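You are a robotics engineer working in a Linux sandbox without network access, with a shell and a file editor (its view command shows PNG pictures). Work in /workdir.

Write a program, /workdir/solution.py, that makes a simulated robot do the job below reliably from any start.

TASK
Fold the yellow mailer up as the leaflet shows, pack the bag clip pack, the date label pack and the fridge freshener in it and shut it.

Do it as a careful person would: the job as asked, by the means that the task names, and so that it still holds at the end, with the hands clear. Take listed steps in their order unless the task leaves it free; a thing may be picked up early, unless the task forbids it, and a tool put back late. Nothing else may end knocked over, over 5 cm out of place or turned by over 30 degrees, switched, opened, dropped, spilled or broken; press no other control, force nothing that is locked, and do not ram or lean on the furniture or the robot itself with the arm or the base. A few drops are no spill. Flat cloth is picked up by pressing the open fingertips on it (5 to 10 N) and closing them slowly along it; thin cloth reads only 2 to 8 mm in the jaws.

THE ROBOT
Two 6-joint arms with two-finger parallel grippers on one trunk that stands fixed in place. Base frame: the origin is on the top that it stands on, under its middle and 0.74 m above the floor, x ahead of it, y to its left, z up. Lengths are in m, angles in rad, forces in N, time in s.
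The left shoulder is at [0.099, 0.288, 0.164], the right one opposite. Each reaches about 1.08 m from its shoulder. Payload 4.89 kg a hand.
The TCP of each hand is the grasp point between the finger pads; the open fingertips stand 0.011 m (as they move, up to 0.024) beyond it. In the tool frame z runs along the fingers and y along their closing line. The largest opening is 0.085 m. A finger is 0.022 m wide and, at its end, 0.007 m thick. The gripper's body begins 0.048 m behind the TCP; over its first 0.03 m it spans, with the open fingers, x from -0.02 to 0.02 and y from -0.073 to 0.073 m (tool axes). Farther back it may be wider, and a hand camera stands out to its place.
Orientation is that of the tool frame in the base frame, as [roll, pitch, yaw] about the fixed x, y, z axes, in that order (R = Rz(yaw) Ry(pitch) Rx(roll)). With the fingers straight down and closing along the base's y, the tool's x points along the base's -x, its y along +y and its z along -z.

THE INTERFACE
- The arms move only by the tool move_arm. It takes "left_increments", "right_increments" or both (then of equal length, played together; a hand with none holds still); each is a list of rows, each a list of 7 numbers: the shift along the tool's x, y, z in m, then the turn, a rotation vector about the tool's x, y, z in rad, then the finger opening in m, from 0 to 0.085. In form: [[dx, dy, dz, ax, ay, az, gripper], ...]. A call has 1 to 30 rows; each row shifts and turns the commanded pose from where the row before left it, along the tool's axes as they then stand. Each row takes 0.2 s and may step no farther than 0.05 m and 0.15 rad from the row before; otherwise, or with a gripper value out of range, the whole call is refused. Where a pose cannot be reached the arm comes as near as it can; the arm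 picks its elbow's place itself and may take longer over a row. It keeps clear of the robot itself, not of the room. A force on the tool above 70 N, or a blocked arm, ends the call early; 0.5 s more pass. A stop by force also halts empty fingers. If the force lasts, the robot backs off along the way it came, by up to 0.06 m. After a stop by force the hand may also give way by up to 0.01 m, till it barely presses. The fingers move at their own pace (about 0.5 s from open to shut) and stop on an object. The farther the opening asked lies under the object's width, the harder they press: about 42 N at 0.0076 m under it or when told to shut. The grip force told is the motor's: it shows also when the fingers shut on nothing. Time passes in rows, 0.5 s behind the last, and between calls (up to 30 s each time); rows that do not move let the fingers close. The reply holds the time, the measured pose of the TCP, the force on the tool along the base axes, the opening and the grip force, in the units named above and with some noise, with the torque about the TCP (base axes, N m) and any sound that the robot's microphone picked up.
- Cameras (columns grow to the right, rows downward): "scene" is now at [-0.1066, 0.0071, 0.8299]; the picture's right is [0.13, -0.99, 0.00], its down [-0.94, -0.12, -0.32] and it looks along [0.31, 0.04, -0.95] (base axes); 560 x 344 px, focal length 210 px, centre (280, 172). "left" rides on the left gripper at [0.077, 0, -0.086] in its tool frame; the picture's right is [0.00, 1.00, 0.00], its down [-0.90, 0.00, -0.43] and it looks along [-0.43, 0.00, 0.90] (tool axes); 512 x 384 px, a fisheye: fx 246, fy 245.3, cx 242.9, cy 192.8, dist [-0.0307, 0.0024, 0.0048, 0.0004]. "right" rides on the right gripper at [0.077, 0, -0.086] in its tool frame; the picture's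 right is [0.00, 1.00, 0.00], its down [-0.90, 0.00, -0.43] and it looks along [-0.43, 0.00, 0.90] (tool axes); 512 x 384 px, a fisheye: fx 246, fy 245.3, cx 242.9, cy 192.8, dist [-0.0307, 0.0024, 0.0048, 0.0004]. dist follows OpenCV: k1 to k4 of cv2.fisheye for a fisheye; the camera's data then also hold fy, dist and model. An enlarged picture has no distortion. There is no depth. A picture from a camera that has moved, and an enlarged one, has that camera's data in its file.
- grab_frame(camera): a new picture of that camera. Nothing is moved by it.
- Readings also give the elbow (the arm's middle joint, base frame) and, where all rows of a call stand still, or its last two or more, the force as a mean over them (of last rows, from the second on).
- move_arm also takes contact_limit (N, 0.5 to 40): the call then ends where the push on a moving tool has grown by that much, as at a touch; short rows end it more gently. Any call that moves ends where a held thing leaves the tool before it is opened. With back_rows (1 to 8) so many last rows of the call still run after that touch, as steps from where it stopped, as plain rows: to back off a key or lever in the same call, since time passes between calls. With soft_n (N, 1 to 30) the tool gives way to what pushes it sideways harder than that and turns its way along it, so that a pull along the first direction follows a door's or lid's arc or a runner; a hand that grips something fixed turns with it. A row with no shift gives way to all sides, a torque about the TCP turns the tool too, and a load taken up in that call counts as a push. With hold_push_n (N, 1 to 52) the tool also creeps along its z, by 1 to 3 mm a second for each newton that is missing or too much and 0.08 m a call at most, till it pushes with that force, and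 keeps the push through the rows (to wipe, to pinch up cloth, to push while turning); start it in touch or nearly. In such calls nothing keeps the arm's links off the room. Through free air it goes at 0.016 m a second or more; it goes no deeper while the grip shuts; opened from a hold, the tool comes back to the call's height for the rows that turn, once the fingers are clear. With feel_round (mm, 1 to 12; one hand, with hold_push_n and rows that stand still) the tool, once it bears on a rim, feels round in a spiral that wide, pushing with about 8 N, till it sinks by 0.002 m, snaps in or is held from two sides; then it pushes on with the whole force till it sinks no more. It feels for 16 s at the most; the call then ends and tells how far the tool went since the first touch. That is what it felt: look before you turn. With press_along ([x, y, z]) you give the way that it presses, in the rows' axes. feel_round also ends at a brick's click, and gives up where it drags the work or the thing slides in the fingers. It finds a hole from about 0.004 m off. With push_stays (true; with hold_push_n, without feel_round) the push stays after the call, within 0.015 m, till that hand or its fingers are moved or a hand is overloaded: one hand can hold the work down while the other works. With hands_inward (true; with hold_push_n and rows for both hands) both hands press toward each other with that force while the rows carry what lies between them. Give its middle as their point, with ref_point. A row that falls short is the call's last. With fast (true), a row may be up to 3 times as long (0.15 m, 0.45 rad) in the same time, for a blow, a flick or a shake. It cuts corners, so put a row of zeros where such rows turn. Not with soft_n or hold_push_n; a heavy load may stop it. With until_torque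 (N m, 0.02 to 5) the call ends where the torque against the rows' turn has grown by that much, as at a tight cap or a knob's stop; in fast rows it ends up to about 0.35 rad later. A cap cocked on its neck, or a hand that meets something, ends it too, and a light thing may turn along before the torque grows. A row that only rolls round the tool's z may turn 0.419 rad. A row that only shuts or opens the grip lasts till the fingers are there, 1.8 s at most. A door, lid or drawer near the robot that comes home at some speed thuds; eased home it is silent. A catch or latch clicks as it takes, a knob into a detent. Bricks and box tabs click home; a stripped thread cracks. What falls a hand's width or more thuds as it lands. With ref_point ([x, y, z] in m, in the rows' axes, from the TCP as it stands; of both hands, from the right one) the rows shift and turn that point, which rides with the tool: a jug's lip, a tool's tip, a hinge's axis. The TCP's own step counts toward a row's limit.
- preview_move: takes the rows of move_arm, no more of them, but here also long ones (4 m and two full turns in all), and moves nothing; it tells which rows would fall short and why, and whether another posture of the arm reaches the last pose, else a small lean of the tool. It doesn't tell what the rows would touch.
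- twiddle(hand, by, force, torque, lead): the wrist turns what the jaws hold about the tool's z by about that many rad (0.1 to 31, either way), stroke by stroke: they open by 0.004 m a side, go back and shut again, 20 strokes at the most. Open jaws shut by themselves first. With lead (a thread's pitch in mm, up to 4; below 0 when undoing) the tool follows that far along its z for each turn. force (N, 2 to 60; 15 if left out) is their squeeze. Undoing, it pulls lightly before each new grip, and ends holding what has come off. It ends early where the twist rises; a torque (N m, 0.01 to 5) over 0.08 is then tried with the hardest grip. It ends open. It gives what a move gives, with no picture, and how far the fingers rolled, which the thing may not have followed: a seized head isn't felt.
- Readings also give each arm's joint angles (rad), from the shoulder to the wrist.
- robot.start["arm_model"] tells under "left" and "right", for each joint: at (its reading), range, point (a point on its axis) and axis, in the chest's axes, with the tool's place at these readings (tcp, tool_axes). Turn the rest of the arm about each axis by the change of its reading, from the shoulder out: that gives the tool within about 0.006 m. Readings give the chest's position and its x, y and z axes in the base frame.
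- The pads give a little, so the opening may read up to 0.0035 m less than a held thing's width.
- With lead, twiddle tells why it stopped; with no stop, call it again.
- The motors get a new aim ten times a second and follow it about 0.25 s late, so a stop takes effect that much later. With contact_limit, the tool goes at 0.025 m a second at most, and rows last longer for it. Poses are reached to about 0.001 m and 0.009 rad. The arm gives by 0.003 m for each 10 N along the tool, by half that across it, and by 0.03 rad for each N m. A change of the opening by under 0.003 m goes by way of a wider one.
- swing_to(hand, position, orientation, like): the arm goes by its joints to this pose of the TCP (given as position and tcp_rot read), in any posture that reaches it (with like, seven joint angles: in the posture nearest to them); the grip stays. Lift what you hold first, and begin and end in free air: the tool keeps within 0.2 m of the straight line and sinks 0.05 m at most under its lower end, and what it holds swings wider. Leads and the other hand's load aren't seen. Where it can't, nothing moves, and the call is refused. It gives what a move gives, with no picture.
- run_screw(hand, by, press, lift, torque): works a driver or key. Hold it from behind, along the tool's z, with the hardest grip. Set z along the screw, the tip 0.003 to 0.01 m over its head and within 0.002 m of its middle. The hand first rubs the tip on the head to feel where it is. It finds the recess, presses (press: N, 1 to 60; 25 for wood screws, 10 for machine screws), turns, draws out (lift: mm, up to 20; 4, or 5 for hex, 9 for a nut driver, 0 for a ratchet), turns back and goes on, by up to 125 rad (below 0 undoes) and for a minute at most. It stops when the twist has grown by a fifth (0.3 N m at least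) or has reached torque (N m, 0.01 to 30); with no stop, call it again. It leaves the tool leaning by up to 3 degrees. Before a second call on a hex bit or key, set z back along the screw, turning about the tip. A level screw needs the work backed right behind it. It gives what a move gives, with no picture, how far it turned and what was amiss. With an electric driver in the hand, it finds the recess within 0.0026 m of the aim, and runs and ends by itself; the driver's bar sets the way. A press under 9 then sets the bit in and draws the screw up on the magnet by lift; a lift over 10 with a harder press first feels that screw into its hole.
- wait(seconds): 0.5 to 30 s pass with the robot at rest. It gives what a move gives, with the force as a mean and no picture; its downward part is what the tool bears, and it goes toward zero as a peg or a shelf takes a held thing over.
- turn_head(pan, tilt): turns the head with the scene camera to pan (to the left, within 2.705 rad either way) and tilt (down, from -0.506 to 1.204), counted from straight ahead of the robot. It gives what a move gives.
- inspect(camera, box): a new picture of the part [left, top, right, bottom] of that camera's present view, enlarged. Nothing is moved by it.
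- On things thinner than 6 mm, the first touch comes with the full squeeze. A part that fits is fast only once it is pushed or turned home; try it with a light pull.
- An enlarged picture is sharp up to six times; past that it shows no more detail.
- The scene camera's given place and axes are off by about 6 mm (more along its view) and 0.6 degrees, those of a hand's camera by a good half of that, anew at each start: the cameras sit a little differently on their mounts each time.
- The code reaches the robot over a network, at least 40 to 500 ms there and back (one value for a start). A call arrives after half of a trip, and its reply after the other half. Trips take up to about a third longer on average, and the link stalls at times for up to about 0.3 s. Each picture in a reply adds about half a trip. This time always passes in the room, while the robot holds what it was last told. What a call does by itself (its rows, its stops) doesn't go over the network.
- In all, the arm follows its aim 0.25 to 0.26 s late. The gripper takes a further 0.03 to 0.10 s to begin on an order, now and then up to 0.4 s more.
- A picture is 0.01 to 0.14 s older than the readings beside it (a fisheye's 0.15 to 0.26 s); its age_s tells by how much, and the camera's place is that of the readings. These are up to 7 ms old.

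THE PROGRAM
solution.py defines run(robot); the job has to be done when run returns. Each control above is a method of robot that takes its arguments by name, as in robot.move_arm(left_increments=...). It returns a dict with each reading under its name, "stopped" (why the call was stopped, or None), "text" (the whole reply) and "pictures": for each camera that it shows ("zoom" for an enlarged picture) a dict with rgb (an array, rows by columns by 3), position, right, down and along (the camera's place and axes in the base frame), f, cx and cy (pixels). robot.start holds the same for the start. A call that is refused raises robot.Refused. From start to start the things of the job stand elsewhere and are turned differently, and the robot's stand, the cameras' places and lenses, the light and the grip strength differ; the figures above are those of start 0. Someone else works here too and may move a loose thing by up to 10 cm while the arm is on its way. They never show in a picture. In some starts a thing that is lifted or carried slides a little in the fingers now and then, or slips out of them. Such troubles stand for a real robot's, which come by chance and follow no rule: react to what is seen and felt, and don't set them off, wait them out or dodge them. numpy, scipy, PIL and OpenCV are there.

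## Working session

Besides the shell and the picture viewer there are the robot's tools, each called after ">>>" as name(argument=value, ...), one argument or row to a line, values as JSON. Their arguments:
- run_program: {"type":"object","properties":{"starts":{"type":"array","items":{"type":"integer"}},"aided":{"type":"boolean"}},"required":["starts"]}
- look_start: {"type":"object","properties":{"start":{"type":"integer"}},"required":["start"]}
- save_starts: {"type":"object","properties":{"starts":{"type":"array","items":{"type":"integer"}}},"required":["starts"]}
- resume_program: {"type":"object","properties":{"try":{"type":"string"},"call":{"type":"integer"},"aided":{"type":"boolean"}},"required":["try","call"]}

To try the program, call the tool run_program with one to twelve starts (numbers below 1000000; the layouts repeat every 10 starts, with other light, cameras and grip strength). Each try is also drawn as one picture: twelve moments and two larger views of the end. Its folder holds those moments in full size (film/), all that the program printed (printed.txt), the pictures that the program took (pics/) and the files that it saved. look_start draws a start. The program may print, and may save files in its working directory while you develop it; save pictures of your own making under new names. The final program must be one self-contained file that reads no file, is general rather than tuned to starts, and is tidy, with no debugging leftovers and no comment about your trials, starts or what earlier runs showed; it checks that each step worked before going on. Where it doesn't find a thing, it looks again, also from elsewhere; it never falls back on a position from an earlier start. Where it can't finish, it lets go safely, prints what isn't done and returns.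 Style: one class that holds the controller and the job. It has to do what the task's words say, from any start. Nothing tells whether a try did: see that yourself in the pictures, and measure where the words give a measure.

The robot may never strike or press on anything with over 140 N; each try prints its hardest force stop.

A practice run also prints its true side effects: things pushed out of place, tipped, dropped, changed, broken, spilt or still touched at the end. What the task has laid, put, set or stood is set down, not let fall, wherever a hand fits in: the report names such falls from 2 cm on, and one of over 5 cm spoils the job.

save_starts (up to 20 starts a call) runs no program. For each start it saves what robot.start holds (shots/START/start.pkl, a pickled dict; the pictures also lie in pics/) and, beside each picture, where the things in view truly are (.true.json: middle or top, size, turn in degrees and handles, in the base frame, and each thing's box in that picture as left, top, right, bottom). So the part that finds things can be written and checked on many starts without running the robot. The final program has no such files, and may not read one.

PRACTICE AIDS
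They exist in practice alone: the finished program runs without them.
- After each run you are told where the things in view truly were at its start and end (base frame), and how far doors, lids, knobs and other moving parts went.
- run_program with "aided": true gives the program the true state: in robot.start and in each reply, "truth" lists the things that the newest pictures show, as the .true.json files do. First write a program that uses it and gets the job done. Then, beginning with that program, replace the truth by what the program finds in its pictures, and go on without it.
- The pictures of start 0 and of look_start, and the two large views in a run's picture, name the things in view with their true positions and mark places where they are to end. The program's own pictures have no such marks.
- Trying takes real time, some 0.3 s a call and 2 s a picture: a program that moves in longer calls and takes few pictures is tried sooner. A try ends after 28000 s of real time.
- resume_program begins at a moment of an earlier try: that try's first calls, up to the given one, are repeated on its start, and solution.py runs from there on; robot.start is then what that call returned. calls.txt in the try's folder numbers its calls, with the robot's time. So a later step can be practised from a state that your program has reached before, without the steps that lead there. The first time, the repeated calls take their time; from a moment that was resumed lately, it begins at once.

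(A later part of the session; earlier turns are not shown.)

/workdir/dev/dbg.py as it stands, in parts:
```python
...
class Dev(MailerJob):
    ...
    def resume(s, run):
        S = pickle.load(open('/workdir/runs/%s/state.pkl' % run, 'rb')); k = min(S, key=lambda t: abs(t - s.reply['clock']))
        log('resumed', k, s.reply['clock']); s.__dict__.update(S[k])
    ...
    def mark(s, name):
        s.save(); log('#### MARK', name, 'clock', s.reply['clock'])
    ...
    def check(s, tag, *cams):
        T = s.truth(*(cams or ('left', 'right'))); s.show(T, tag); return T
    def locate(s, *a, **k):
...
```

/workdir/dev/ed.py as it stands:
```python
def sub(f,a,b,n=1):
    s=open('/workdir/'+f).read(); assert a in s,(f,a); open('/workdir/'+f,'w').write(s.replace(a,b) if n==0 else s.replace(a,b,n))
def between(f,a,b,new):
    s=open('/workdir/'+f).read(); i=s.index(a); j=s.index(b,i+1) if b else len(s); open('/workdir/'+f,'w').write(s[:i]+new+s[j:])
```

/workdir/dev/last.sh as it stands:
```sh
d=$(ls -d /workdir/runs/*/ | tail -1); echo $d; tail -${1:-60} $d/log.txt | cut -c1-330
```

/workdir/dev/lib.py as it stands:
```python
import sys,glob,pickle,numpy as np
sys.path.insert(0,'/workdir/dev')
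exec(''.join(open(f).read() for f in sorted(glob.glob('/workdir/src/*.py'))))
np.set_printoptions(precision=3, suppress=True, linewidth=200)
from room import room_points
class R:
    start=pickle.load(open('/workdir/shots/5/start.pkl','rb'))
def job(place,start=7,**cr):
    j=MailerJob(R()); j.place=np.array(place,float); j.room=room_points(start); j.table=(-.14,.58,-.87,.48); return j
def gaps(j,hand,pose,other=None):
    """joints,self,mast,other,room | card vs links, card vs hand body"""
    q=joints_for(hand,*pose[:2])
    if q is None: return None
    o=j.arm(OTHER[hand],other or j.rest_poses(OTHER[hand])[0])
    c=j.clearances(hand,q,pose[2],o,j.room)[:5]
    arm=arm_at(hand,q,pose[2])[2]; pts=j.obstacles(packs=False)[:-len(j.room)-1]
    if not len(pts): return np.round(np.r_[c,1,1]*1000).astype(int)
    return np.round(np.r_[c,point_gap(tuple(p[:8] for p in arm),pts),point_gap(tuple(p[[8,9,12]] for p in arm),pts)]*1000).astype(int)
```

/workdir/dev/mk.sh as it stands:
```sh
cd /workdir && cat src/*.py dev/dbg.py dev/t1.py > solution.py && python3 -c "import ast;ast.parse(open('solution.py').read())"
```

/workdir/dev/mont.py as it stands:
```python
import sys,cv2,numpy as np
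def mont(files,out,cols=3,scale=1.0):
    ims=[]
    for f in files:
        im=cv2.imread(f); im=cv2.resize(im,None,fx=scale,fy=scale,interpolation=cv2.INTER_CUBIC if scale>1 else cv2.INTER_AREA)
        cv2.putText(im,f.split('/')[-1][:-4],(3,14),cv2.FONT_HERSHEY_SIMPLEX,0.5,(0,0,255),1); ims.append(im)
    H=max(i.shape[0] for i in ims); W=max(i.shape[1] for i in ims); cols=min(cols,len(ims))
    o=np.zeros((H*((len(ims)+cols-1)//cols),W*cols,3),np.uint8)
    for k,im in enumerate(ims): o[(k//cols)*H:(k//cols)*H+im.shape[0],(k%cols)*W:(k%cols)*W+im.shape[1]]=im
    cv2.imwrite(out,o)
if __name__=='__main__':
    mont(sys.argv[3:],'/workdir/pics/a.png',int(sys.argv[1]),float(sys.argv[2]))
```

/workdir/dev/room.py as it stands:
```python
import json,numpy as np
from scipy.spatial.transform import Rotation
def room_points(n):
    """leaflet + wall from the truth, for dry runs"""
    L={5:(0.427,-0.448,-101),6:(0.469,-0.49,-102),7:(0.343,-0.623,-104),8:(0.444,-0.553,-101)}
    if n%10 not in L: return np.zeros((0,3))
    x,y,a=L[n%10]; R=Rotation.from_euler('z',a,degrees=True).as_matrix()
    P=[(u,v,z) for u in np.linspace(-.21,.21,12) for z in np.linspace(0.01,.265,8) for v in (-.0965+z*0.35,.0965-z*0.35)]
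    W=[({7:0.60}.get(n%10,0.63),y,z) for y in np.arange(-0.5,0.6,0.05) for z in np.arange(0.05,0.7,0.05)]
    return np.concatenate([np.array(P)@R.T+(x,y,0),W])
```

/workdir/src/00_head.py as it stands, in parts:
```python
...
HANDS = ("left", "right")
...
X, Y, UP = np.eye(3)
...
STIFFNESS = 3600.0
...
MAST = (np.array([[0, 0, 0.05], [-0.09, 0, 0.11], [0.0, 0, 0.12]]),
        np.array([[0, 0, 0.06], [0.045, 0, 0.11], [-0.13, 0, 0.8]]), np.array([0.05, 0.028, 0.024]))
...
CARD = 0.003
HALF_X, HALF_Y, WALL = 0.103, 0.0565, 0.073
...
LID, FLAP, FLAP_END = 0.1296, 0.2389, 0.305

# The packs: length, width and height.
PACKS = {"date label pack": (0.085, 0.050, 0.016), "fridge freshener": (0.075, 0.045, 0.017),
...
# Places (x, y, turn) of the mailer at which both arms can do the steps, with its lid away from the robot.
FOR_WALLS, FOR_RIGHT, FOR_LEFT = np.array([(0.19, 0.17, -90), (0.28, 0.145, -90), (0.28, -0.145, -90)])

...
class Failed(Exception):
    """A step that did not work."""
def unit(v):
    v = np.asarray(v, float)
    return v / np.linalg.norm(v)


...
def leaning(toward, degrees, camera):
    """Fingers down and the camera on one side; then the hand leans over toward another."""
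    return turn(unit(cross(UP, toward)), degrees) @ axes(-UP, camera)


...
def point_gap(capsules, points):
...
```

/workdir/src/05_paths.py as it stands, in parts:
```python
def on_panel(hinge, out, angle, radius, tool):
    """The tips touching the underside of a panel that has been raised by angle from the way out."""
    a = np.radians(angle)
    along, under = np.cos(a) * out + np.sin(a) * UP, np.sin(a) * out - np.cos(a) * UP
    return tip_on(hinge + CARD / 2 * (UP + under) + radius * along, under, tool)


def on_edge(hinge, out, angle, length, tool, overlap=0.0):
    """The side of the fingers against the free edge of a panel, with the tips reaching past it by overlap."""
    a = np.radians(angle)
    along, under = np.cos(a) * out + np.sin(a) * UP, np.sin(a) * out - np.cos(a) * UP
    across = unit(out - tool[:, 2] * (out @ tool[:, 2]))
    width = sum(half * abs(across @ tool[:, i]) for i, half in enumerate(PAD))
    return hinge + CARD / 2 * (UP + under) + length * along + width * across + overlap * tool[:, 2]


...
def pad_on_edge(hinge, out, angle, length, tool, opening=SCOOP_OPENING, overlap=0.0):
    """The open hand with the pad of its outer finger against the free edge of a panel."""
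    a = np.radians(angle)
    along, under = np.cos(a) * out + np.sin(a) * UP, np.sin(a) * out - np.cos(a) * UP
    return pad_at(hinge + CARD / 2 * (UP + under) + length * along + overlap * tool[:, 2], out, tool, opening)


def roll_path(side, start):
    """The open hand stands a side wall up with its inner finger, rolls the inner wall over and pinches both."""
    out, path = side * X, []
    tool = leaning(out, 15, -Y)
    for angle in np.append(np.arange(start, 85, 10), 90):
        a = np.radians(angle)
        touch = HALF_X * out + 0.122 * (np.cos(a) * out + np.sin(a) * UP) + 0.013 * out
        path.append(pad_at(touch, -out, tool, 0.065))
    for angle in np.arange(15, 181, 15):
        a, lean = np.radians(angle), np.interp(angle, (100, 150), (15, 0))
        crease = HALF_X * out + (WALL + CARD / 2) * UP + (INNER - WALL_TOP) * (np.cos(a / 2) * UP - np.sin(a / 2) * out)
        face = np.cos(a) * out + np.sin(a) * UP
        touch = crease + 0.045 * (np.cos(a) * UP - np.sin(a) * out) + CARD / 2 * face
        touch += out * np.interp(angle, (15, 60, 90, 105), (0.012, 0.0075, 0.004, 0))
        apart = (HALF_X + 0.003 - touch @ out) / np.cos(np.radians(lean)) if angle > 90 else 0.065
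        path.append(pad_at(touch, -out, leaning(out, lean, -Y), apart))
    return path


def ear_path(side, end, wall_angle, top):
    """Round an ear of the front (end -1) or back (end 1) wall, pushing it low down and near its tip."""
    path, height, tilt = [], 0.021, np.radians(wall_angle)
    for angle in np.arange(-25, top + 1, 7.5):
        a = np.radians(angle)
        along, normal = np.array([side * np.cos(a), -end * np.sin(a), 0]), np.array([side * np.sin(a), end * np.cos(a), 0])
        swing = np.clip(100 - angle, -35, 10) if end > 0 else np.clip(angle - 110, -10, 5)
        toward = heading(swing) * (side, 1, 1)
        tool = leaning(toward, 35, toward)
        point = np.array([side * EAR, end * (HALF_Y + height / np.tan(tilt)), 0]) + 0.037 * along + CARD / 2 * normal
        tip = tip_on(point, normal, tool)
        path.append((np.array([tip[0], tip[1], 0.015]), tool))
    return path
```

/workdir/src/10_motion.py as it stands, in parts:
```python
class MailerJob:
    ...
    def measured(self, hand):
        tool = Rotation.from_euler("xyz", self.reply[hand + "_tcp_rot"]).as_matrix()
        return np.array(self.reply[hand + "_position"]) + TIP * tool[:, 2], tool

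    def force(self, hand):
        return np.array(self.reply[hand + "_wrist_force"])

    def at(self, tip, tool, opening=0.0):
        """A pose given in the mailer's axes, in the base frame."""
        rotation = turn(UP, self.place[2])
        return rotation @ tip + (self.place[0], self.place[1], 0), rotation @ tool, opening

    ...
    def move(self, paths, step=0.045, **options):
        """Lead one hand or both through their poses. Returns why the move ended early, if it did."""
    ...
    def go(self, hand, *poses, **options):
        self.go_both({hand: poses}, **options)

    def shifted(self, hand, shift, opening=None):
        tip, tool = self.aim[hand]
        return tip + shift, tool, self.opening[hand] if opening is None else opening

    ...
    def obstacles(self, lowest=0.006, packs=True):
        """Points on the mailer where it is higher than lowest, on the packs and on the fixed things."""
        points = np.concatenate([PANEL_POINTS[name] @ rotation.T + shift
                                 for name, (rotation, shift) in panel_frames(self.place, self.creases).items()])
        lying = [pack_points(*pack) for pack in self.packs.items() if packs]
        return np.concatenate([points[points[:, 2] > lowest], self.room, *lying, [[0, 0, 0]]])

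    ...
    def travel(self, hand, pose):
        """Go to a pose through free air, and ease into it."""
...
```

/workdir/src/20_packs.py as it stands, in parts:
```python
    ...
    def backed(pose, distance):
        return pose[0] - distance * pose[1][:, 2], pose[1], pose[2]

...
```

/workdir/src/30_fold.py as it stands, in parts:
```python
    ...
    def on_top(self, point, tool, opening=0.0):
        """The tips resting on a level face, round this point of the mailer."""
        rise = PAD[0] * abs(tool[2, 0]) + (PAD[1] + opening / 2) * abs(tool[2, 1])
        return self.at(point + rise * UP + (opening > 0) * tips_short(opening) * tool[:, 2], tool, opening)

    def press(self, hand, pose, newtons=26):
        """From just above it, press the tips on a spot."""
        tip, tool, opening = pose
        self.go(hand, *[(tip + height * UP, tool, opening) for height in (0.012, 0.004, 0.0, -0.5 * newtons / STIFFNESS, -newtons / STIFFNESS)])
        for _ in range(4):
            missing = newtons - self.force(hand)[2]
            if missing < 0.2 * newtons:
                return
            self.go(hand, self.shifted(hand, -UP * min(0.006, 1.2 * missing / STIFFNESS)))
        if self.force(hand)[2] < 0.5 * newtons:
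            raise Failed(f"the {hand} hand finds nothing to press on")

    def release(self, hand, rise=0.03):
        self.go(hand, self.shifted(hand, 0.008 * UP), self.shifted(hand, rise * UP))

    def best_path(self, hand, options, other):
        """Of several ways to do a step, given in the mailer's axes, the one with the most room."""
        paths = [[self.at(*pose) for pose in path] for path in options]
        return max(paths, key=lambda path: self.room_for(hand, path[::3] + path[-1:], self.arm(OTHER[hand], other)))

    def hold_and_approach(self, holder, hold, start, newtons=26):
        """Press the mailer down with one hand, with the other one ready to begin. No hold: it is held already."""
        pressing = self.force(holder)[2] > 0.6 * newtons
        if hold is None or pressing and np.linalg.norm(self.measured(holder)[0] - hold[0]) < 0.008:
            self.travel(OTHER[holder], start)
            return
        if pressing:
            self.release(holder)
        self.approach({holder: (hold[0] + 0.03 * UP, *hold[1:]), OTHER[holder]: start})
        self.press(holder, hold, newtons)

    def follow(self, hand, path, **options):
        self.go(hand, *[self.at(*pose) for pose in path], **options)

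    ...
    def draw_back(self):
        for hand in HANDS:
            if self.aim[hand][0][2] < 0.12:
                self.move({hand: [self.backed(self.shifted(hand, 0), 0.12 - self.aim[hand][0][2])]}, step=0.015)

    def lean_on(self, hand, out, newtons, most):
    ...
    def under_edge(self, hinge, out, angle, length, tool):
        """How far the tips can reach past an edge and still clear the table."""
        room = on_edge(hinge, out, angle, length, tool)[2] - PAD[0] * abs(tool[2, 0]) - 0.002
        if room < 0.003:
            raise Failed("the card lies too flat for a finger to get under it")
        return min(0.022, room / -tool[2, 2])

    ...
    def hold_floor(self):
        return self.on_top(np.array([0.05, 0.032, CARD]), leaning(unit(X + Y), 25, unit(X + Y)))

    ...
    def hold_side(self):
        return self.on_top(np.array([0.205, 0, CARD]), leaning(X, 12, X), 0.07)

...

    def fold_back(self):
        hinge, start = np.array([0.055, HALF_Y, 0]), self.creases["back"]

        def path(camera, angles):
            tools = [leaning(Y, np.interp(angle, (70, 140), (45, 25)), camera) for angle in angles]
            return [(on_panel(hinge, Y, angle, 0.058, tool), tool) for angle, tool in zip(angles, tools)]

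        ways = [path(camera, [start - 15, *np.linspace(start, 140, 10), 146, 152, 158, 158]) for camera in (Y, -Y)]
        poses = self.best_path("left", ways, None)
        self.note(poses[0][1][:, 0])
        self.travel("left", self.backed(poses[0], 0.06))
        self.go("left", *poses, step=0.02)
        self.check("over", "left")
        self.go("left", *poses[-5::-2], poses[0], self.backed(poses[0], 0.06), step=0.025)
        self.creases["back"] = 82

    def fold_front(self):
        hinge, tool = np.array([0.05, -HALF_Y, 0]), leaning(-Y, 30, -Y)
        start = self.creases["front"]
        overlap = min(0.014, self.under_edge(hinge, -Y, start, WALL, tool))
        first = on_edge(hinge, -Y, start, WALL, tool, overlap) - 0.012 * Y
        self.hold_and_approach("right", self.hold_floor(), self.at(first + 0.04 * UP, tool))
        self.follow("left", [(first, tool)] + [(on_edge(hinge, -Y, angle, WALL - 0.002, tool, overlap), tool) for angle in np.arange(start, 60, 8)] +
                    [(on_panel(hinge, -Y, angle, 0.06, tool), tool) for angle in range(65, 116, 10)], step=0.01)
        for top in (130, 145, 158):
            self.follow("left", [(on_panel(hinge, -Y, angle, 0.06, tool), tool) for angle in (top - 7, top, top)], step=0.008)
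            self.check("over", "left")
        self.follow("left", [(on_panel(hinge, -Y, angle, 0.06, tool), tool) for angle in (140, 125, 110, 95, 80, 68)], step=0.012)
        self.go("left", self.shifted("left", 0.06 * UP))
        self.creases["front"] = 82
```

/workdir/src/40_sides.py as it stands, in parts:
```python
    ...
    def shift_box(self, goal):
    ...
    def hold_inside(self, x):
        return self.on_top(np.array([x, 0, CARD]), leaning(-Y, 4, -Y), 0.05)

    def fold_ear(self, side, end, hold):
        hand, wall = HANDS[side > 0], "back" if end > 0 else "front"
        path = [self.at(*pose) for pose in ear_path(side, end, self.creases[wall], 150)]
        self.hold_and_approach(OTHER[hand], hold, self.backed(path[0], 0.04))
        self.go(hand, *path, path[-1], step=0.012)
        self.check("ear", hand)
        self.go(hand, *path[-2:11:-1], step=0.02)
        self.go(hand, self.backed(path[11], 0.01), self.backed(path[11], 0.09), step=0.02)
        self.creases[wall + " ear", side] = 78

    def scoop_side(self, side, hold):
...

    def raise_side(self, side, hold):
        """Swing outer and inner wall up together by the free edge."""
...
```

```bash
cd /workdir
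python3 - <<'E'
import sys; sys.path.insert(0,'dev')
from ed import *
between('src/30_fold.py',"    def press(","    def best_path(",'''    def press(self, hand, pose, newtons=26):
        """From just above it, press the tips on a spot."""
        tip, tool, opening = pose
        depth = min(newtons, 26) / STIFFNESS
        self.go(hand, *[(tip + height * UP, tool, opening) for height in (0.012, 0.004, 0.0, -0.5 * depth, -depth)])
        self.bear_down(hand, newtons)

    def bear_down(self, hand, newtons):
        for _ in range(4):
            missing = newtons - self.force(hand)[2]
            if missing < 0.15 * newtons:
                return
            self.go(hand, self.shifted(hand, -UP * min(0.005, 1.1 * missing / STIFFNESS)))
        if self.force(hand)[2] < 0.5 * newtons:
            raise Failed(f"the {hand} hand finds nothing to press on")

    def release(self, hand, rise=0.03):
        """Lift the tips off; open ones have been spread by the push and so are told to open a little."""
        opening = self.opening[hand] and min(0.085, self.opening[hand] + 0.008)
        tip, tool = self.measured(hand)
        self.move({hand: [(tip + 0.002 * UP, tool, opening)]})
        self.go(hand, self.shifted(hand, rise * UP))

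''')
sub('src/30_fold.py',"""        for hand in HANDS:
            if self.aim[hand][0][2] < 0.12:""","""        for hand in HANDS:
            if self.force(hand)[2] > 5:
                self.release(hand)
            if self.aim[hand][0][2] < 0.12:""")
between('src/30_fold.py',"    def fold_back(self):","    def fold_front(self):",'''    def fold_back(self):
        hinge, start = np.array([0.08, HALF_Y, 0]), self.creases["back"]

        def path(camera, angles):
            tools = [leaning(Y, np.interp(angle, (70, 140), (45, 25)), camera) for angle in angles]
            return [(on_panel(hinge, Y, angle, overfold_radius(angle), tool), tool) for angle, tool in zip(angles, tools)]

        ways = [path(camera, [start - 15, *np.linspace(start, 124, 8), *range(128, 161, 4), 160]) for camera in (Y, -Y)]
        poses = self.best_path("left", ways, None)
        self.bear_down("right", 42)
        self.travel("left", self.backed(poses[0], 0.06))
        self.go("left", *poses[:9], step=0.02)
        for part in (poses[9:12], poses[12:14], poses[14:16], poses[16:]):
            self.go("left", *part, step=0.02)
            self.check("over", "left")
        self.go("left", *poses[-4::-2], poses[0], self.backed(poses[0], 0.06), step=0.025)
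        self.creases["back"] = 82

''')
sub('src/05_paths.py',"def on_edge(",'''def overfold_radius(angle):
    """Where to push a wall that is folded far over: sliding toward the crease, friction keeps the blank from moving."""
    return np.interp(angle, (124, 160), (0.066, 0.052))


def on_edge(''')
sub('src/05_paths.py',"    return path\n\n\ndef ear_path","    return path\n\n\ndef ear_path")
s=open('/workdir/src/05_paths.py').read()
s=s.replace("""        path.append((np.array([tip[0], tip[1], 0.015]), tool))
    return path""","""        path.append((np.array([tip[0], tip[1], 0.015]), tool))
    return [(path[0][0] + 0.028 * end * Y, path[0][1])] + path""")
open('/workdir/src/05_paths.py','w').write(s)
sub('src/40_sides.py',"""        self.go(hand, *path[-2:11:-1], step=0.02)
        self.go(hand, self.backed(path[11], 0.01), self.backed(path[11], 0.09), step=0.02)""","""        self.go(hand, *path[-3:12:-2], path[12], self.backed(path[12], 0.09), step=0.02)""")
sub('src/40_sides.py',"self.go(hand, *path, path[-1], step=0.012)","self.go(hand, *path, path[-1], step=0.014)")
E
cat > dev/t1.py <<'E'


def main(j):
    j.resume('038_start5'); j.locate()
    j.fold_back(); j.locate(); j.mark('back')
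    if j.creases['back'] < 72 or j.creases['front'] < 65: return
    j.shift_box(FOR_RIGHT); j.locate(); j.mark('shifted')
    hold = j.hold_inside(-0.055)
    j.fold_ear(1, 1, hold); j.locate(); j.mark('ear b')
    j.fold_ear(1, -1, hold); j.locate(); j.mark('ear f')
    j.scoop_side(1, hold); j.locate(); j.mark('scooped')
    j.raise_side(1, hold); j.locate(); j.mark('raised')
E
sh dev/mk.sh; cat > dev/cn.sh <<'E'
# call number of a clock in a run
grep " $2 s " /workdir/runs/$1*/calls.txt | head -1
E
sh dev/cn.sh 038 241.8
```

```text
110 241.8 s move_arm
```

>>> resume_program(
  try="038_start5",
  call=110,
  aided=true,
)

```text
start 5: the program ran to its end; ended at 271 s after 23 calls; force stops 0; side effects: none; picture: runs/039_start5/film.png
truly, at the start (base frame, m): yellow mailer middle [0.193, -0.019, 0.002], turned -72.0 degrees; bag clip pack middle [0.088, 0.272, 0.009], turned -177.0 degrees; yellow mailer inside top [0.197, -0.018, 0.003], turned -72.0 degrees; date label pack middle [0.251, 0.233, 0.008], turned -133.0 degrees; fridge freshener middle [0.109, -0.266, 0.009], turned -61.0 degrees; yellow mailer right lid wing middle [0.405, -0.077, 0.002], turned to 0.0 degrees (shut 90.0, open 0.0); yellow mailer tuck flap middle [0.453, 0.063, 0.002], turned to -0.0 degrees (shut 90.0, open 0.0); yellow mailer lid middle [0.369, 0.037, 0.002], turned to -0.0 degrees (shut 90.0, open 0.0); yellow mailer right back ear middle [0.318, -0.111, 0.002], turned to 0.0 degrees (shut 90.0, open 0.0); yellow mailer back wall middle [0.282, 0.009, 0.002], turned to -0.0 degrees (shut 90.0, open 0.0); yellow mailer left lid wing middle [0.333, 0.15, 0.002], turned to 0.0 degrees (shut 90.0, open 0.0); yellow mailer right wall top middle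 [0.248, -0.19, 0.002], turned to 0.0 degrees (shut 90.0, open 0.0); yellow mailer right outer wall middle [0.236, -0.152, 0.002], turned to -0.0 degrees (shut 90.0, open 0.0); yellow mailer right inner wall middle [0.26, -0.228, 0.002], turned to 0.0 degrees (shut 90.0, open 0.0); mailer leaflet middle [0.427, -0.448, 0.133], turned -101.0 degrees; yellow mailer left back ear middle [0.243, 0.128, 0.002], turned to 0.0 degrees (shut 90.0, open 0.0)
truly, at the end (base frame, m): yellow mailer middle [0.212, 0.178, 0.002], turned -90.0 degrees; bag clip pack middle [-0.035, 0.237, 0.009], turned -176.0 degrees; yellow mailer inside top [0.216, 0.178, 0.003], turned -90.0 degrees; date label pack middle [-0.015, -0.114, 0.008], turned -135.0 degrees; fridge freshener middle [0.109, -0.266, 0.009], turned -61.0 degrees; yellow mailer right lid wing middle [0.241, 0.059, 0.121], turned to 0.1 degrees (shut 90.0, open 0.0); yellow mailer right inner wall middle [0.213, -0.041, 0.002], turned to 0.3 degrees (shut 90.0, open 0.0); yellow mailer right wall top middle [0.213, -0.002, 0.002], turned to -0.3 degrees (shut 90.0, open 0.0); yellow mailer right back ear middle [0.274, 0.054, 0.037], turned to -11.0 degrees (shut 90.0, open 0.0); yellow mailer right front ear middle [0.146, 0.053, 0.036], turned to -11.5 degrees (shut 90.0, open 0.0); yellow mailer right outer wall middle [0.212, 0.038, 0.002], turned to 0.0 degrees (shut 90.0, open 0.0); yellow mailer back wall middle [0.269, 0.178, 0.038], turned to 89.7 degrees (shut 90.0, open 0.0); yellow mailer lid middle [0.24, 0.178, 0.121], turned to 31.8 degrees (shut 90.0, open 0.0); yellow mailer tuck flap middle [0.194, 0.178, 0.196], turned to 1.4 degrees (shut 90.0, open 0.0); yellow mailer front wall middle [0.151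, 0.178, 0.037], turned to 82.4 degrees (shut 90.0, open 0.0); yellow mailer left back ear middle [0.273, 0.303, 0.037], turned to -11.0 degrees (shut 90.0, open 0.0)
truly, parts that move: yellow mailer right lid wing turns from 90 (shut) to 0 (open) degrees: 0 at the start, 0 to 0.1 on the way, 0.1 at the end; yellow mailer tuck flap turns from 90 (shut) to 0 (open) degrees: -0 at the start, -1.8 to 6.6 on the way, 1.4 at the end; yellow mailer lid turns from 90 (shut) to 0 (open) degrees: -0 at the start, -5.5 to 59.6 on the way, 31.8 at the end; yellow mailer right back ear turns from 90 (shut) to 0 (open) degrees: 0 at the start, -26.8 to 1.3 on the way, -11 at the end; yellow mailer back wall turns from 90 (shut) to 0 (open) degrees: -0 at the start, -0.1 to 148.6 on the way, 89.7 at the end; yellow mailer left lid wing turns from 90 (shut) to 0 (open) degrees: 0 at the start, 0 to 0 on the way, -0 at the end; yellow mailer right wall top turns from 90 (shut) to 0 (open) degrees: 0 at the start, -1 to 0.7 on the way, -0.3 at the end; yellow mailer right outer wall turns from 90 (shut) to 0 (open) degrees: -0 at the start, -1.5 to 0.6 on the way, 0 at the end
FAIL Failed('there is no free way for the left hand')
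```

```bash
cd /workdir && sh dev/last.sh 90
```

```text
/workdir/runs/039_start5/
resumed 241.8 241.8
  TRUTH locate M[0. 0. 2.]/-89.0/t0 Rfe=-12 flap=2 lid=16 front=83 back=54
244.6 bear_down r [202   4  -6] e [-2.1  0.7 11.7] F [ 1 -4 34] w77  
245.7 bear_down r [202   4  -7] e [-2.1  0.6 13.7] F [-1 -3 37] w79  
248.2 travel l [ 81 159  73] e [ 1.4 -0.4 -3.2] F [ 0 -1  0] w0 H[-1 -5 37] 
251.3 fold_back l [79 30 52] e [-1.  -0.1  0.8] F [1 3 1] w0 H[ 1 -3 37] 
252.8 fold_back l [80 23 42] e [ 0.1 -0.   1.9] F [-1  1  3] w0 H[-1 -4 37] 
  TRUTH over M[0. 0. 2.]/-89.0/t0 back=134 Rfe=-12 lid=14 front=83
254.7 fold_back l [81 21 38] e [0.8 1.8 5. ] F [ 0  4 10] w0 H[-1 -3 37] 
  TRUTH over M[0. 0. 2.]/-89.0/t0 Rbe=-5 back=139 Rfe=-12 lid=9 front=83 Lbe=-5
256.5 fold_back l [81 18 34] e [0.6 5.7 7.2] F [-1 14 12] w0 H[ 0 -5 37] 
  TRUTH over M[0. 0. 2.]/-89.0/t0 Rbe=-14 back=144 Rfe=-12 lid=2 front=83 flap=-2 Lbe=-14
258.6 fold_back l [81  9 31] e [0.8 7.2 7.6] F [-2 21 15] w0 H[ 1 -5 37]  the left upper arm leant on something, up to 16 N
  TRUTH over M[ 1. -5.  2.]/-88.0/t0 Rbe=-27 back=149 Rfe=-12 lid=-6 front=83 flap=-2 Lbe=-27
262.4 fold_back l [ 79 158  78] e [-0.8 -1.2  1.4] F [-1 -1 -1] w0 H[ 4 -4 37]  the left upper arm leant on something, up to 11 N
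  TRUTH locate M[ 1. -0.  2.]/-89.0/t0 Rbe=-11 Rfe=-12 back=104 lid=57 front=82 Lbe=-11 flap=6
#### MARK back clock 262.4
  note shift right [ 0.05   -0.0565  0.045 ] [1. 0. 0.] 0.011876986196019727
265.6 draw_back l [ 80 188 108] e [ 1.3 -0.3  0.4] F [ 1  0 -1] w0 H[ 3 -5 37] 
267.5 release r [203   5  -5] e [0.5 1.3 0.1] F [-1  0 -1] w78  
268.6 release r [203   5  24] e [-0.1  0.4 -0.4] F [ 0 -1  0] w78  
270.9 draw_back r [222   5 118] e [-0.3  0.4  0. ] F [1 0 0] w78  
FAIL Failed('there is no free way for the left hand') [('main', 1170), ('shift_box', 1009), ('make_way', 508), ('travel', 491), ('plan', 487)]
```

```bash
cd /workdir && cat > dev/f5.py <<'E'
from lib import *
for st,x in [((.19,.18),.055),((.19,.18),.08),((.28,.145),.08),((.28,.145),.055)]:
  j=job((*st,-90)); j.creases['front']=82
  hold=j.hold_side(); hinge=np.array([x,HALF_Y,0]); print(st,x)
  for lean0 in (45,36):
    g=[]
    for b,l in ((40,16),(70,22),(100,22),(120,15),(140,8),(149,-6)):
        j.creases.update(back=b,lid=l); t=leaning(Y,np.interp(b,(70,140),(lean0,25)),Y)
        g.append(gaps(j,'left',j.at(on_panel(hinge,Y,b,overfold_radius(b),t),t),hold))
    print('   ',lean0,np.min(g,0),np.array(g)[:,5])
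E
cd dev && python3 f5.py
```

```text
(0.19, 0.18) 0.055
    45 [ 21  78 168  68  56   8  -7] [ 8 46 46 40  9 10]
    36 [ 32  78 168  68  89 -18 -25] [-18  46  46  41   9  10]
(0.19, 0.18) 0.08
    45 [ 28  79 161  46  53   9  -7] [ 9 46 46 46 17 18]
    36 [ 40  79 161  46  86 -16 -25] [-16  46  46  46  17  18]
(0.28, 0.145) 0.08
    45 [ 28  78 183  46 -20   9  -7] [  9 104 134 134 105 107]
    36 [ 39  78 184  46   2 -16 -25] [-16  82 134 134 105 107]
(0.28, 0.145) 0.055
    45 [ 22  78 181  68 -24   8  -7] [  8 104 134 130  98 100]
    36 [ 32  78 181  68   0 -18 -25] [-18  82 134 133  98 100]
```

```bash
cd /workdir
python3 - <<'E'
import sys; sys.path.insert(0,'dev')
from ed import *
between('src/30_fold.py',"    def fold_back(self):",None,'''    def fold_back(self):
        hinge, start = np.array([0.075, HALF_Y, 0]), self.creases["back"]
        angles = [start - 10, *np.linspace(start, 124, 8), *OVERFOLD]
        tools = [leaning(Y, np.interp(angle, (70, 140), (33, 25)), Y) for angle in angles]
        poses = [self.at(on_panel(hinge, Y, angle, overfold_radius(angle), tool), tool) for angle, tool in zip(angles, tools)]
        self.hold_and_approach("right", self.hold_side(), (poses[0][0] + (0.02, 0, 0.04), *poses[0][1:]), 42)
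        self.go("left", *poses, step=0.02)
        self.check("over", "left")
        self.go("left", *poses[-4::-2], poses[0], (poses[0][0] + (0, 0, 0.04), *poses[0][1:]), step=0.025)
        self.creases["back"] = 84

    def fold_front(self):
        hinge, tool = np.array([0.05, -HALF_Y, 0]), leaning(-Y, 30, -Y)
        start = self.creases["front"]
        overlap = min(0.014, self.under_edge(hinge, -Y, start, WALL, tool))
        first = on_edge(hinge, -Y, start, WALL, tool, overlap) - 0.012 * Y
        self.hold_and_approach("right", self.hold_floor(), self.at(first + 0.04 * UP, tool))
        self.bear_down("right", 40)
        rising = [(on_edge(hinge, -Y, angle, WALL - 0.002, tool, overlap), tool) for angle in np.arange(start, 60, 8)]
        over = [(on_panel(hinge, -Y, angle, min(overfold_radius(angle), 0.063), tool), tool) for angle in (*range(65, 125, 10), *OVERFOLD)]
        self.follow("left", [(first, tool)] + rising + over, step=0.012)
        self.check("over", "left")
        self.follow("left", over[-4::-2] + over[:1] + [(over[0][0] + 0.06 * UP, tool)], step=0.02)
        self.creases["front"] = 84
''')
sub('src/00_head.py',"# The packs:","# Card springs back by nearly half, so front and back wall are pushed through these angles to stay upright.\nOVERFOLD = (128, 133, 138, 142, 146, 150, 153, 156, 158, 158)\n\n# The packs:")
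sub('src/00_head.py',"(0.28, 0.145, -90), (0.28, -0.145, -90)","(0.275, 0.145, -90), (0.275, -0.145, -90)")
E
cat > dev/t1.py <<'E'


def main(j):
    j.resume('038_start5'); j.locate()
    j.shift_box(FOR_RIGHT); j.locate(); j.mark('shifted')
    j.fold_back(); j.locate(); j.mark('back')
    if j.creases['back'] < 72 or j.creases['front'] < 65: return
    hold = j.hold_inside(-0.055)
    j.fold_ear(1, 1, hold); j.locate(); j.mark('ear b')
    j.fold_ear(1, -1, hold); j.locate(); j.mark('ear f')
    j.scoop_side(1, hold); j.locate(); j.mark('scooped')
    j.raise_side(1, hold); j.locate(); j.mark('raised')
E
python3 - <<'E'
import sys; sys.path.insert(0,'/workdir/dev')
from ed import *
sub('src/30_fold.py',"""        if pressing:
            self.release(holder)
""","""        for hand in HANDS:
            if self.force(hand)[2] > 5:
                self.release(hand)
""")
E
sh dev/mk.sh
```

```text
(no output)
```

>>> resume_program(
  try="038_start5",
  call=110,
  aided=true,
)

```text
start 5: the program ran to its end; ended at 376 s after 61 calls; force stops 0; side effects: kit box is still touched; kit box right inner is still touched; picture: runs/040_start5/film.png
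truly, at the start (base frame, m): yellow mailer middle [0.193, -0.019, 0.002], turned -72.0 degrees; bag clip pack middle [0.088, 0.272, 0.009], turned -177.0 degrees; yellow mailer inside top [0.197, -0.018, 0.003], turned -72.0 degrees; date label pack middle [0.251, 0.233, 0.008], turned -133.0 degrees; fridge freshener middle [0.109, -0.266, 0.009], turned -61.0 degrees; yellow mailer right lid wing middle [0.405, -0.077, 0.002], turned to 0.0 degrees (shut 90.0, open 0.0); yellow mailer tuck flap middle [0.453, 0.063, 0.002], turned to -0.0 degrees (shut 90.0, open 0.0); yellow mailer lid middle [0.369, 0.037, 0.002], turned to -0.0 degrees (shut 90.0, open 0.0); yellow mailer right back ear middle [0.318, -0.111, 0.002], turned to 0.0 degrees (shut 90.0, open 0.0); yellow mailer back wall middle [0.282, 0.009, 0.002], turned to -0.0 degrees (shut 90.0, open 0.0); yellow mailer left lid wing middle [0.333, 0.15, 0.002], turned to 0.0 degrees (shut 90.0, open 0.0); yellow mailer right wall top middle [0.248, -0.19, 0.002], turned to 0.0 degrees (shut 90.0, open 0.0); yellow mailer right outer wall middle [0.236, -0.152, 0.002], turned to -0.0 degrees (shut 90.0, open 0.0); yellow mailer right inner wall middle [0.26, -0.228, 0.002], turned to 0.0 degrees (shut 90.0, open 0.0); mailer leaflet middle [0.427, -0.448, 0.133], turned -101.0 degrees; yellow mailer left back ear middle [0.243, 0.128, 0.002], turned to 0.0 degrees (shut 90.0, open 0.0)
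truly, at the end (base frame, m): yellow mailer middle [0.272, 0.167, 0.002], turned -81.0 degrees; bag clip pack middle [-0.035, 0.237, 0.009], turned -176.0 degrees; yellow mailer inside top [0.276, 0.167, 0.003], turned -81.0 degrees; date label pack middle [-0.015, -0.114, 0.008], turned -135.0 degrees; fridge freshener middle [0.109, -0.266, 0.009], turned -61.0 degrees; yellow mailer right inner wall middle [0.302, -0.03, 0.042], turned to 40.1 degrees (shut 90.0, open 0.0); yellow mailer front wall middle [0.208, 0.157, 0.037], turned to 76.8 degrees (shut 90.0, open 0.0); yellow mailer right wall top middle [0.299, -0.01, 0.009], turned to 17.9 degrees (shut 90.0, open 0.0); yellow mailer left outer wall middle [0.25, 0.305, 0.002], turned to 0.2 degrees (shut 90.0, open 0.0); yellow mailer back wall middle [0.346, 0.178, 0.033], turned to 59.5 degrees (shut 90.0, open 0.0); yellow mailer right outer wall middle [0.293, 0.029, 0.004], turned to 4.4 degrees (shut 90.0, open 0.0); yellow mailer left front ear middle [0.184, 0.28, 0.035], turned to -11.4 degrees (shut 90.0, open 0.0); yellow mailer right front ear middle [0.248, 0.057, 0.041], turned to 77.6 degrees (shut 90.0, open 0.0); yellow mailer right back ear middle [0.341, 0.068, 0.044], turned to 70.3 degrees (shut 90.0, open 0.0); yellow mailer left back ear middle [0.327, 0.302, 0.031], turned to -3.2 degrees (shut 90.0, open 0.0); yellow mailer left wall top middle [0.244, 0.345, 0.002], turned to 0.2 degrees (shut 90.0, open 0.0)
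truly, parts that move: yellow mailer right lid wing turns from 90 (shut) to 0 (open) degrees: 0 at the start, 0 to 1.4 on the way, 1.3 at the end; yellow mailer tuck flap turns from 90 (shut) to 0 (open) degrees: -0 at the start, -0 to 10.7 on the way, 1.8 at the end; yellow mailer lid turns from 90 (shut) to 0 (open) degrees: -0 at the start, -77.8 to 15.9 on the way, -31.8 at the end; yellow mailer right back ear turns from 90 (shut) to 0 (open) degrees: 0 at the start, -14.7 to 133.4 on the way, 70.3 at the end; yellow mailer back wall turns from 90 (shut) to 0 (open) degrees: -0 at the start, -0 to 143.8 on the way, 59.5 at the end; yellow mailer left lid wing turns from 90 (shut) to 0 (open) degrees: 0 at the start, 0 to 0 on the way, -0 at the end; yellow mailer right wall top turns from 90 (shut) to 0 (open) degrees: 0 at the start, -0.6 to 18 on the way, 17.9 at the end; yellow mailer right outer wall turns from 90 (shut) to 0 (open) degrees: -0 at the start, -20.4 to 4.4 on the way, 4.4 at the end
FAIL Failed('the edge of the card slipped off the fingers')
```

```bash
cd /workdir && sh dev/last.sh 90 | grep -v "travel\|draw_back\|release\|pinch"
```

```text
/workdir/runs/040_start5/
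resumed 241.8 241.8
  TRUTH locate M[0. 0. 2.]/-89.0/t0 Rfe=-12 flap=2 lid=16 front=83 Lfe=-12 back=54
  note shift left [ 0.05   -0.0565  0.045 ] [1. 0. 0.] 0.04435307136086163
264.7 lead l [ 50 -56  44] e [ 0.5  0.4 -0.6] F [1 0 0] w3  
  TRUTH locate M[ 1. -0.  2.]/-90.0/t0 front=83 Rfe=-12 back=50 lid=15 Lfe=-12
#### MARK shifted clock 267.5
289.4 press r [203   3  -6] e [-0.9  2.9  3.6] F [-2  2 13] w73  
291.0 bear_down r [202   3  -7] e [-1.2  3.2  7.3] F [-1  2 25] w75  
292.7 bear_down r [202   0 -10] e [-1.6  0.4  9.3] F [-3 -6 35] w81  
293.8 bear_down r [201   0 -13] e [-2.3 -0.1  8.9] F [-6 -5 32] w86  
294.9 bear_down r [201   0 -14] e [-2.3 -0.1 11.1] F [-8 -9 38] w87  
300.0 fold_back l [75  9 31] e [-0.1  5.1  6.9] F [ 9 11 19] w0 H[ -8 -13  36] 
  TRUTH over M[-12. -33.   2.]/-76.0/t0 Rbe=-15 Rfe=-12 back=144 lid=-78 front=82 flap=8
303.6 fold_back l [ 74 118  75] e [-0.8  0.8 -1.8] F [ 1 -2 -4] w0 H[ -5 -10  36] 
  TRUTH locate M[-16.  -6.   3.]/-83.0/t1 Rinn=2 Rbe=-2 Rout=-4 lid=-23 Rfe=-12 back=76 flap=2 front=82
#### MARK back clock 303.6
324.5 press l [-55  -2  -1] e [ 0.  -2.6  5.6] F [ 0 -7 25] w52  
331.3 fold_ear r [72 29 15] e [-1.  -0.2 -0.5] F [ 1 -1  1] w0 H[-2 -4 24] 
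  TRUTH ear M[-6.  3.  2.]/-81.0/t0 Rbe=133 front=82 Rfe=-12 back=66 Lfe=-11 Lbe=-3
335.5 fold_ear r [181  50  88] e [ 1.   1.  -1.2] F [0 0 0] w0 H[-3 -3 24] 
  TRUTH locate M[-6.  3.  2.]/-81.0/t0 front=82 back=60 Lfe=-11 Lbe=-3 Rbe=70
#### MARK ear b clock 335.5
346.6 fold_ear r [ 76 -32  16] e [-1.5 -1.4  1.5] F [0 1 0] w0 H[-2 -3 24] 
  TRUTH ear M[ 1. -0.  2.]/-81.0/t0 Rfe=146 front=77 Rbe=70 back=60 Lfe=-11 Lbe=-3
350.4 fold_ear r [180 -45  88] e [ 0.2  2.  -1.2] F [1 0 0] w0 H[-2 -3 24] 
  TRUTH locate M[1. 1. 2.]/-81.0/t0 front=77 back=60 Lfe=-11 Rfe=78 Lbe=-3 Rbe=70
#### MARK ear f clock 350.4
358.0 scoop r [234  -1   0] e [ 0.5 -0.9  0.4] F [-1  0  0] w50 H[-2 -3 23] 
359.0 scoop r [234  -1   0] e [-0.3  0.2  1. ] F [ 1 -2  5] w51 H[-2 -2 23] 
360.2 scoop r [234  -1   0] e [-0.3  0.2  0.4] F [ 1 -2  5] w51 H[-3 -3 24] 
361.3 scoop r [233  -1   0] e [-0.3  0.2  0.1] F [0 1 1] w50 H[-3 -2 23] 
362.4 scoop r [233  -1   0] e [0. 0. 1.] F [0 1 4] w51 H[-2 -2 23] 
365.1 lean_on r [226  -1  -1] e [-7.7 -0.1  0.2] F [12  1  1] w53 H[-2 -2 23] 
368.0 scoop r [224  -1  14] e [ 1.  -0.3  0.7] F [6 1 0] w52 H[-3 -2 24] 
369.9 scoop r [218  -1  29] e [ 0.7 -0.2  1.5] F [ 7 -1  2] w52 H[-3 -3 23] 
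371.8 scoop r [210  -1  42] e [-0.   0.2  1.9] F [5 0 2] w52 H[-3 -2 22] 
373.7 scoop r [200  -1  53] e [-0.5  0.1  2.1] F [3 1 1] w51 H[-2 -2 23] 
375.6 scoop r [188  -1  61] e [ 0.2 -0.2  1. ] F [2 0 0] w51 H[-3 -3 23] 
FAIL Failed('the edge of the card slipped off the fingers') [('main', 1170), ('scoop_side', 1025), ('scoop', 875)]
```

```bash
cd /workdir && ls runs/040_start5/film; ls runs/040_start5/pics | grep png | head -12; grep -n "travel\|draw_back\|release\|pinch" runs/040_start5/log.txt | head -16 | cut -c1-200; python3 dev/mont.py 2 1 $(ls runs/040_start5/pics/*_left.png | sed -n 3p) $(ls runs/040_start5/film/*.png | sed -n '6,8p')
```

```text
00_238s.png
01_243s.png
02_258s.png
03_269s.png
04_287s.png
05_304s.png
06_305s.png
07_322s.png
08_337s.png
09_352s.png
10_372s.png
11_376s.png
146_left.png
147_right.png
148_scene.png
160_left.png
161_right.png
162_scene.png
173_left.png
176_left.png
177_right.png
178_scene.png
187_right.png
189_left.png
4:245.2 release r [202   4  -3] e [-0.4  0.1  0.3] F [0 0 0] w79  
5:246.2 release r [203   3  29] e [ 1.3 -0.4  1.5] F [1 0 1] w79  
6:248.6 draw_back r [220   5 116] e [-1.9  1.1 -2. ] F [ 0 -1  0] w79  
7:253.1 travel r [586 145 381] e [ 0.6 -0.7  0.6] F [-1  0  0] w79  
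8:258.5 travel l [ 51 -57  97] e [ 0.6 -0.4 -3.4] F [0 0 1] w40  
9:260.4 pinch l [ 51 -57  47] e [ 1.2 -0.5  1.6] F [ 1 -1  1] w40  
10:262.0 pinch l [ 50 -57  44] e [ 0.2 -0.1 -0.6] F [ 1 -1  2] w3  
12:266.0 unpinch l [ 50 -56  44] e [ 0. -0.  0.] F [0 0 0] w35  
13:267.5 unpinch l [ 50 -58 110] e [-0.3 -1.7  0.6] F [0 0 0] w35  
16:282.1 travel l [ 76 137  76] e [ 0.9 -0.2 -1. ] F [-1  1  0] w0  
17:287.5 travel r [204  -3  30] e [ 0.4 -2.9  2.2] F [1 0 0] w70  
28:307.0 release r [219 -21 -10] e [1.7 0.  2.6] F [0 0 5] w81  1 (right hand): the held thing left the tool; the commanded pose is now the measured one
29:308.6 release r [220 -23  19] e [ 1.4 -2.1  0.5] F [ 0  0 -1] w78  
30:319.2 travel l [-56   2  33] e [-0.8  1.6  1.7] F [0 1 0] w50  
31:322.0 travel r [144 118  48] e [-2.   1.5  0.4] F [ 0  0 -1] w0  
38:339.8 travel r [ 147 -115   49] e [ 0.8 -0.4  0.8] F [-1  0  1] w0 H[-2 -4 24] 
```

View /workdir/pics/a.png

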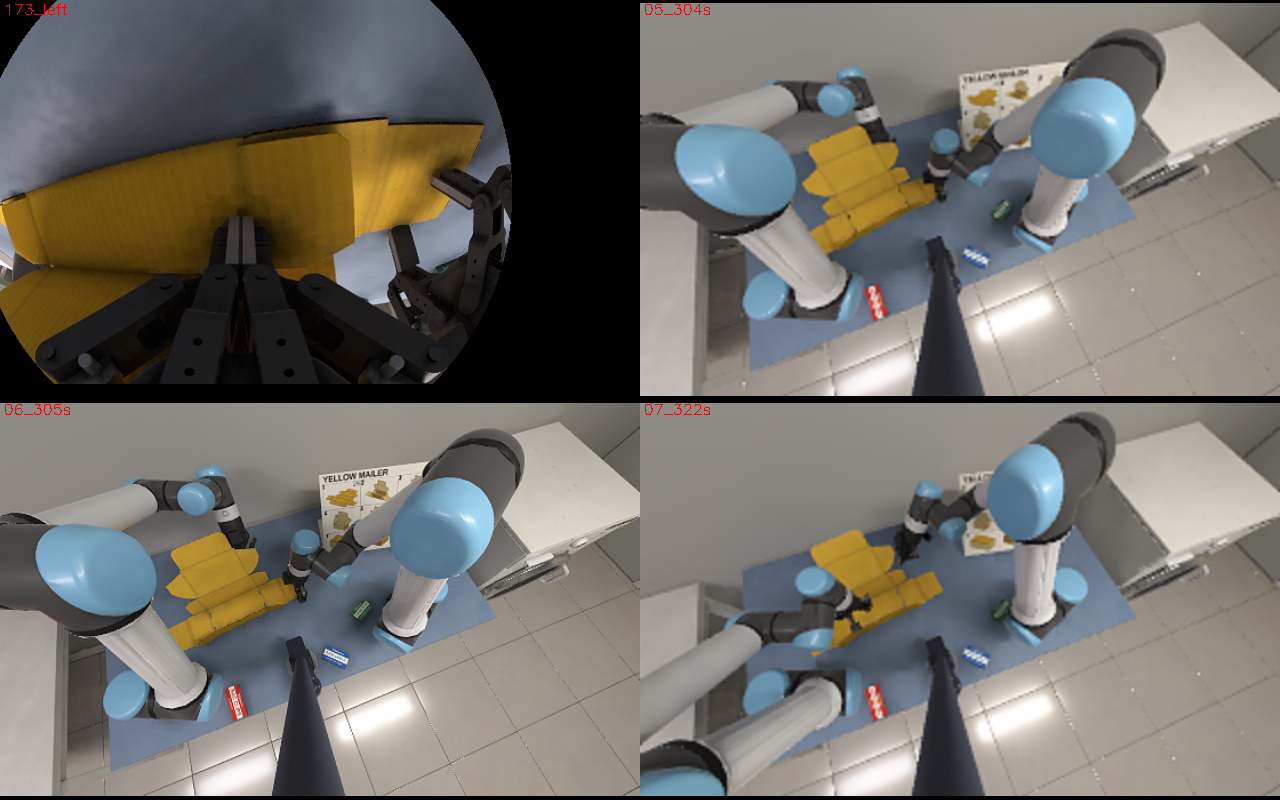

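```bash
cd /workdir
cat > dev/f6.py <<'E'
from lib import *
def mn(g): return None if any(x is None for x in g) else np.min(g,0)
for st,x in [((.19,.17),.05),((.20,.15),.03),((.205,.15),.03),((.21,.155),.035),((.21,.14),.03)]:
  j=job((*st,-90)); print(st,x)
  hold=j.on_top(np.array([x+.005, 0.032, CARD]), leaning(unit(X + Y), 25, unit(X + Y)))
  print('  hold',gaps(j,'right',hold))
  for cam in (X,-X):
    print('  scoopF',cam[0],mn([gaps(j,'left',j.at(*pad_on_edge(np.array([x,-HALF_Y,0]),-Y,a,WALL+.005,leaning(-Y,6,cam))),hold) for a in (0,25,48)]),
     'scoopB',mn([gaps(j,'left',j.at(*pad_on_edge(np.array([x,LID,0]),Y,a,.18,leaning(Y,6,cam))),hold) for a in (0,20,39)]))
  t=leaning(-Y,30,-Y)
  print('  foldF',mn([gaps(j,'left',j.at(on_panel(np.array([x,-HALF_Y,0]),-Y,a,r,t),t),hold) for a,r in ((10,.08),(60,.063),(120,.063),(158,.052))]))
  j.creases['front']=82; hold=j.hold_side(); g=[];m=[];h=[]
  for a,b,l in ((5,0,8),(30,12,25),(58,33,34),(80,55,32),(110,88,30),(136,115,29)):
        j.creases.update(back=b,lid=l); t=leaning(Y,np.interp(a,(20,65),(8,35)),-Y)
        g.append(gaps(j,'left',j.at(on_panel(np.array([.055,HALF_Y,0]),Y,a,.26 if a<40 else .228,t),t),hold))
  print('  raise',mn(g)); g=[]
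  for b,l in ((44,16),(70,22),(100,22),(120,15),(140,8),(149,-6)):
        j.creases.update(back=b,lid=l); t=leaning(Y,np.interp(b,(70,140),(45,25)),Y)
        g.append(gaps(j,'left',j.at(on_panel(np.array([.08,HALF_Y,0]),Y,b,overfold_radius(b),t),t),hold)); m.append(point_gap(MAST,j.obstacles(packs=False)[:-1])); h.append(gaps(j,'right',hold))
  print('  over',mn(g[1:]),g[0][4],'mast',round(min(m),3),'holder',mn(h))
E
cd dev && python3 f6.py
```

```text
(0.19, 0.17) 0.05
  hold [ 142   88  132  112  225 1000 1000]
  scoopF 1.0 [  29   29   -2   54  412 1000 1000] scoopB [ 157   70  181   56   45 1000 1000]
  scoopF -1.0 [  29   29   54   54  412 1000 1000] scoopB [ 157   70  181   56   45 1000 1000]
  foldF [  24   21    8   13  406 1000 1000]
  raise [113  70  97  86   7  54  60]
  over [ 34  79 159  46  80  25  51] 56 mast 0.052 holder [ 54  72  56 213 177  62  34]
(0.2, 0.15) 0.03
  hold [ 145   88  142  118  217 1000 1000]
  scoopF 1.0 [  29   28    3   54  407 1000 1000] scoopB [ 161   70  180   56   36 1000 1000]
  scoopF -1.0 [  29   28   57   54  407 1000 1000] scoopB [ 161   70  180   56   36 1000 1000]
  foldF [  24   21    9   13  396 1000 1000]
  raise [122  71  85  86  -5  76  60]
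  over [ 38  80 161  46  71  48  51] 48 mast 0.043 holder [ 47  60  75 234 163  62  34]
(0.205, 0.15) 0.03
  hold [ 146   88  147  121  213 1000 1000]
  scoopF 1.0 [  29   28    7   54  404 1000 1000] scoopB [ 164   70  180   56   32 1000 1000]
  scoopF -1.0 [  29   28   58   54  404 1000 1000] scoopB [ 164   70  180   56   32 1000 1000]
  foldF [  24   21    9   13  391 1000 1000]
  raise [123  71  88  86 -10  79  60]
  over [ 38  80 166  46  66  51  51] 43 mast 0.045 holder [ 48  62  79 235 160  62  34]
(0.21, 0.155) 0.035
  hold [ 148   88  151  124  210 1000 1000]
  scoopF 1.0 [  29   29   10   54  401 1000 1000] scoopB [ 166   70  180   56   27 1000 1000]
  scoopF -1.0 [  29   29   60   54  401 1000 1000] scoopB [ 166   70  180   56   27 1000 1000]
  foldF [  24   21   10   13  386 1000 1000]
  raise [123  70  94  86 -15  78  60]
  over [ 36  79 172  46  63  49  51] 39 mast 0.051 holder [ 51  67  80 232 160  62  34]
(0.21, 0.14) 0.03
  hold [ 143   88  149  131  212 1000 1000]
  scoopF 1.0 [  34   37    4   54  398 1000 1000] scoopB [ 169   70  181   56   24 1000 1000]
  scoopF -1.0 [  34   37   50   54  398 1000 1000] scoopB [ 169   70  181   56   24 1000 1000]
  foldF [  29   31    1   13  386 1000 1000]
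  raise [128  71  84  86 -11  90  60]
  over [ 40  80 167  46  60  62  51] 36 mast 0.039 holder [ 44  56  89 246 154  62  34]
```

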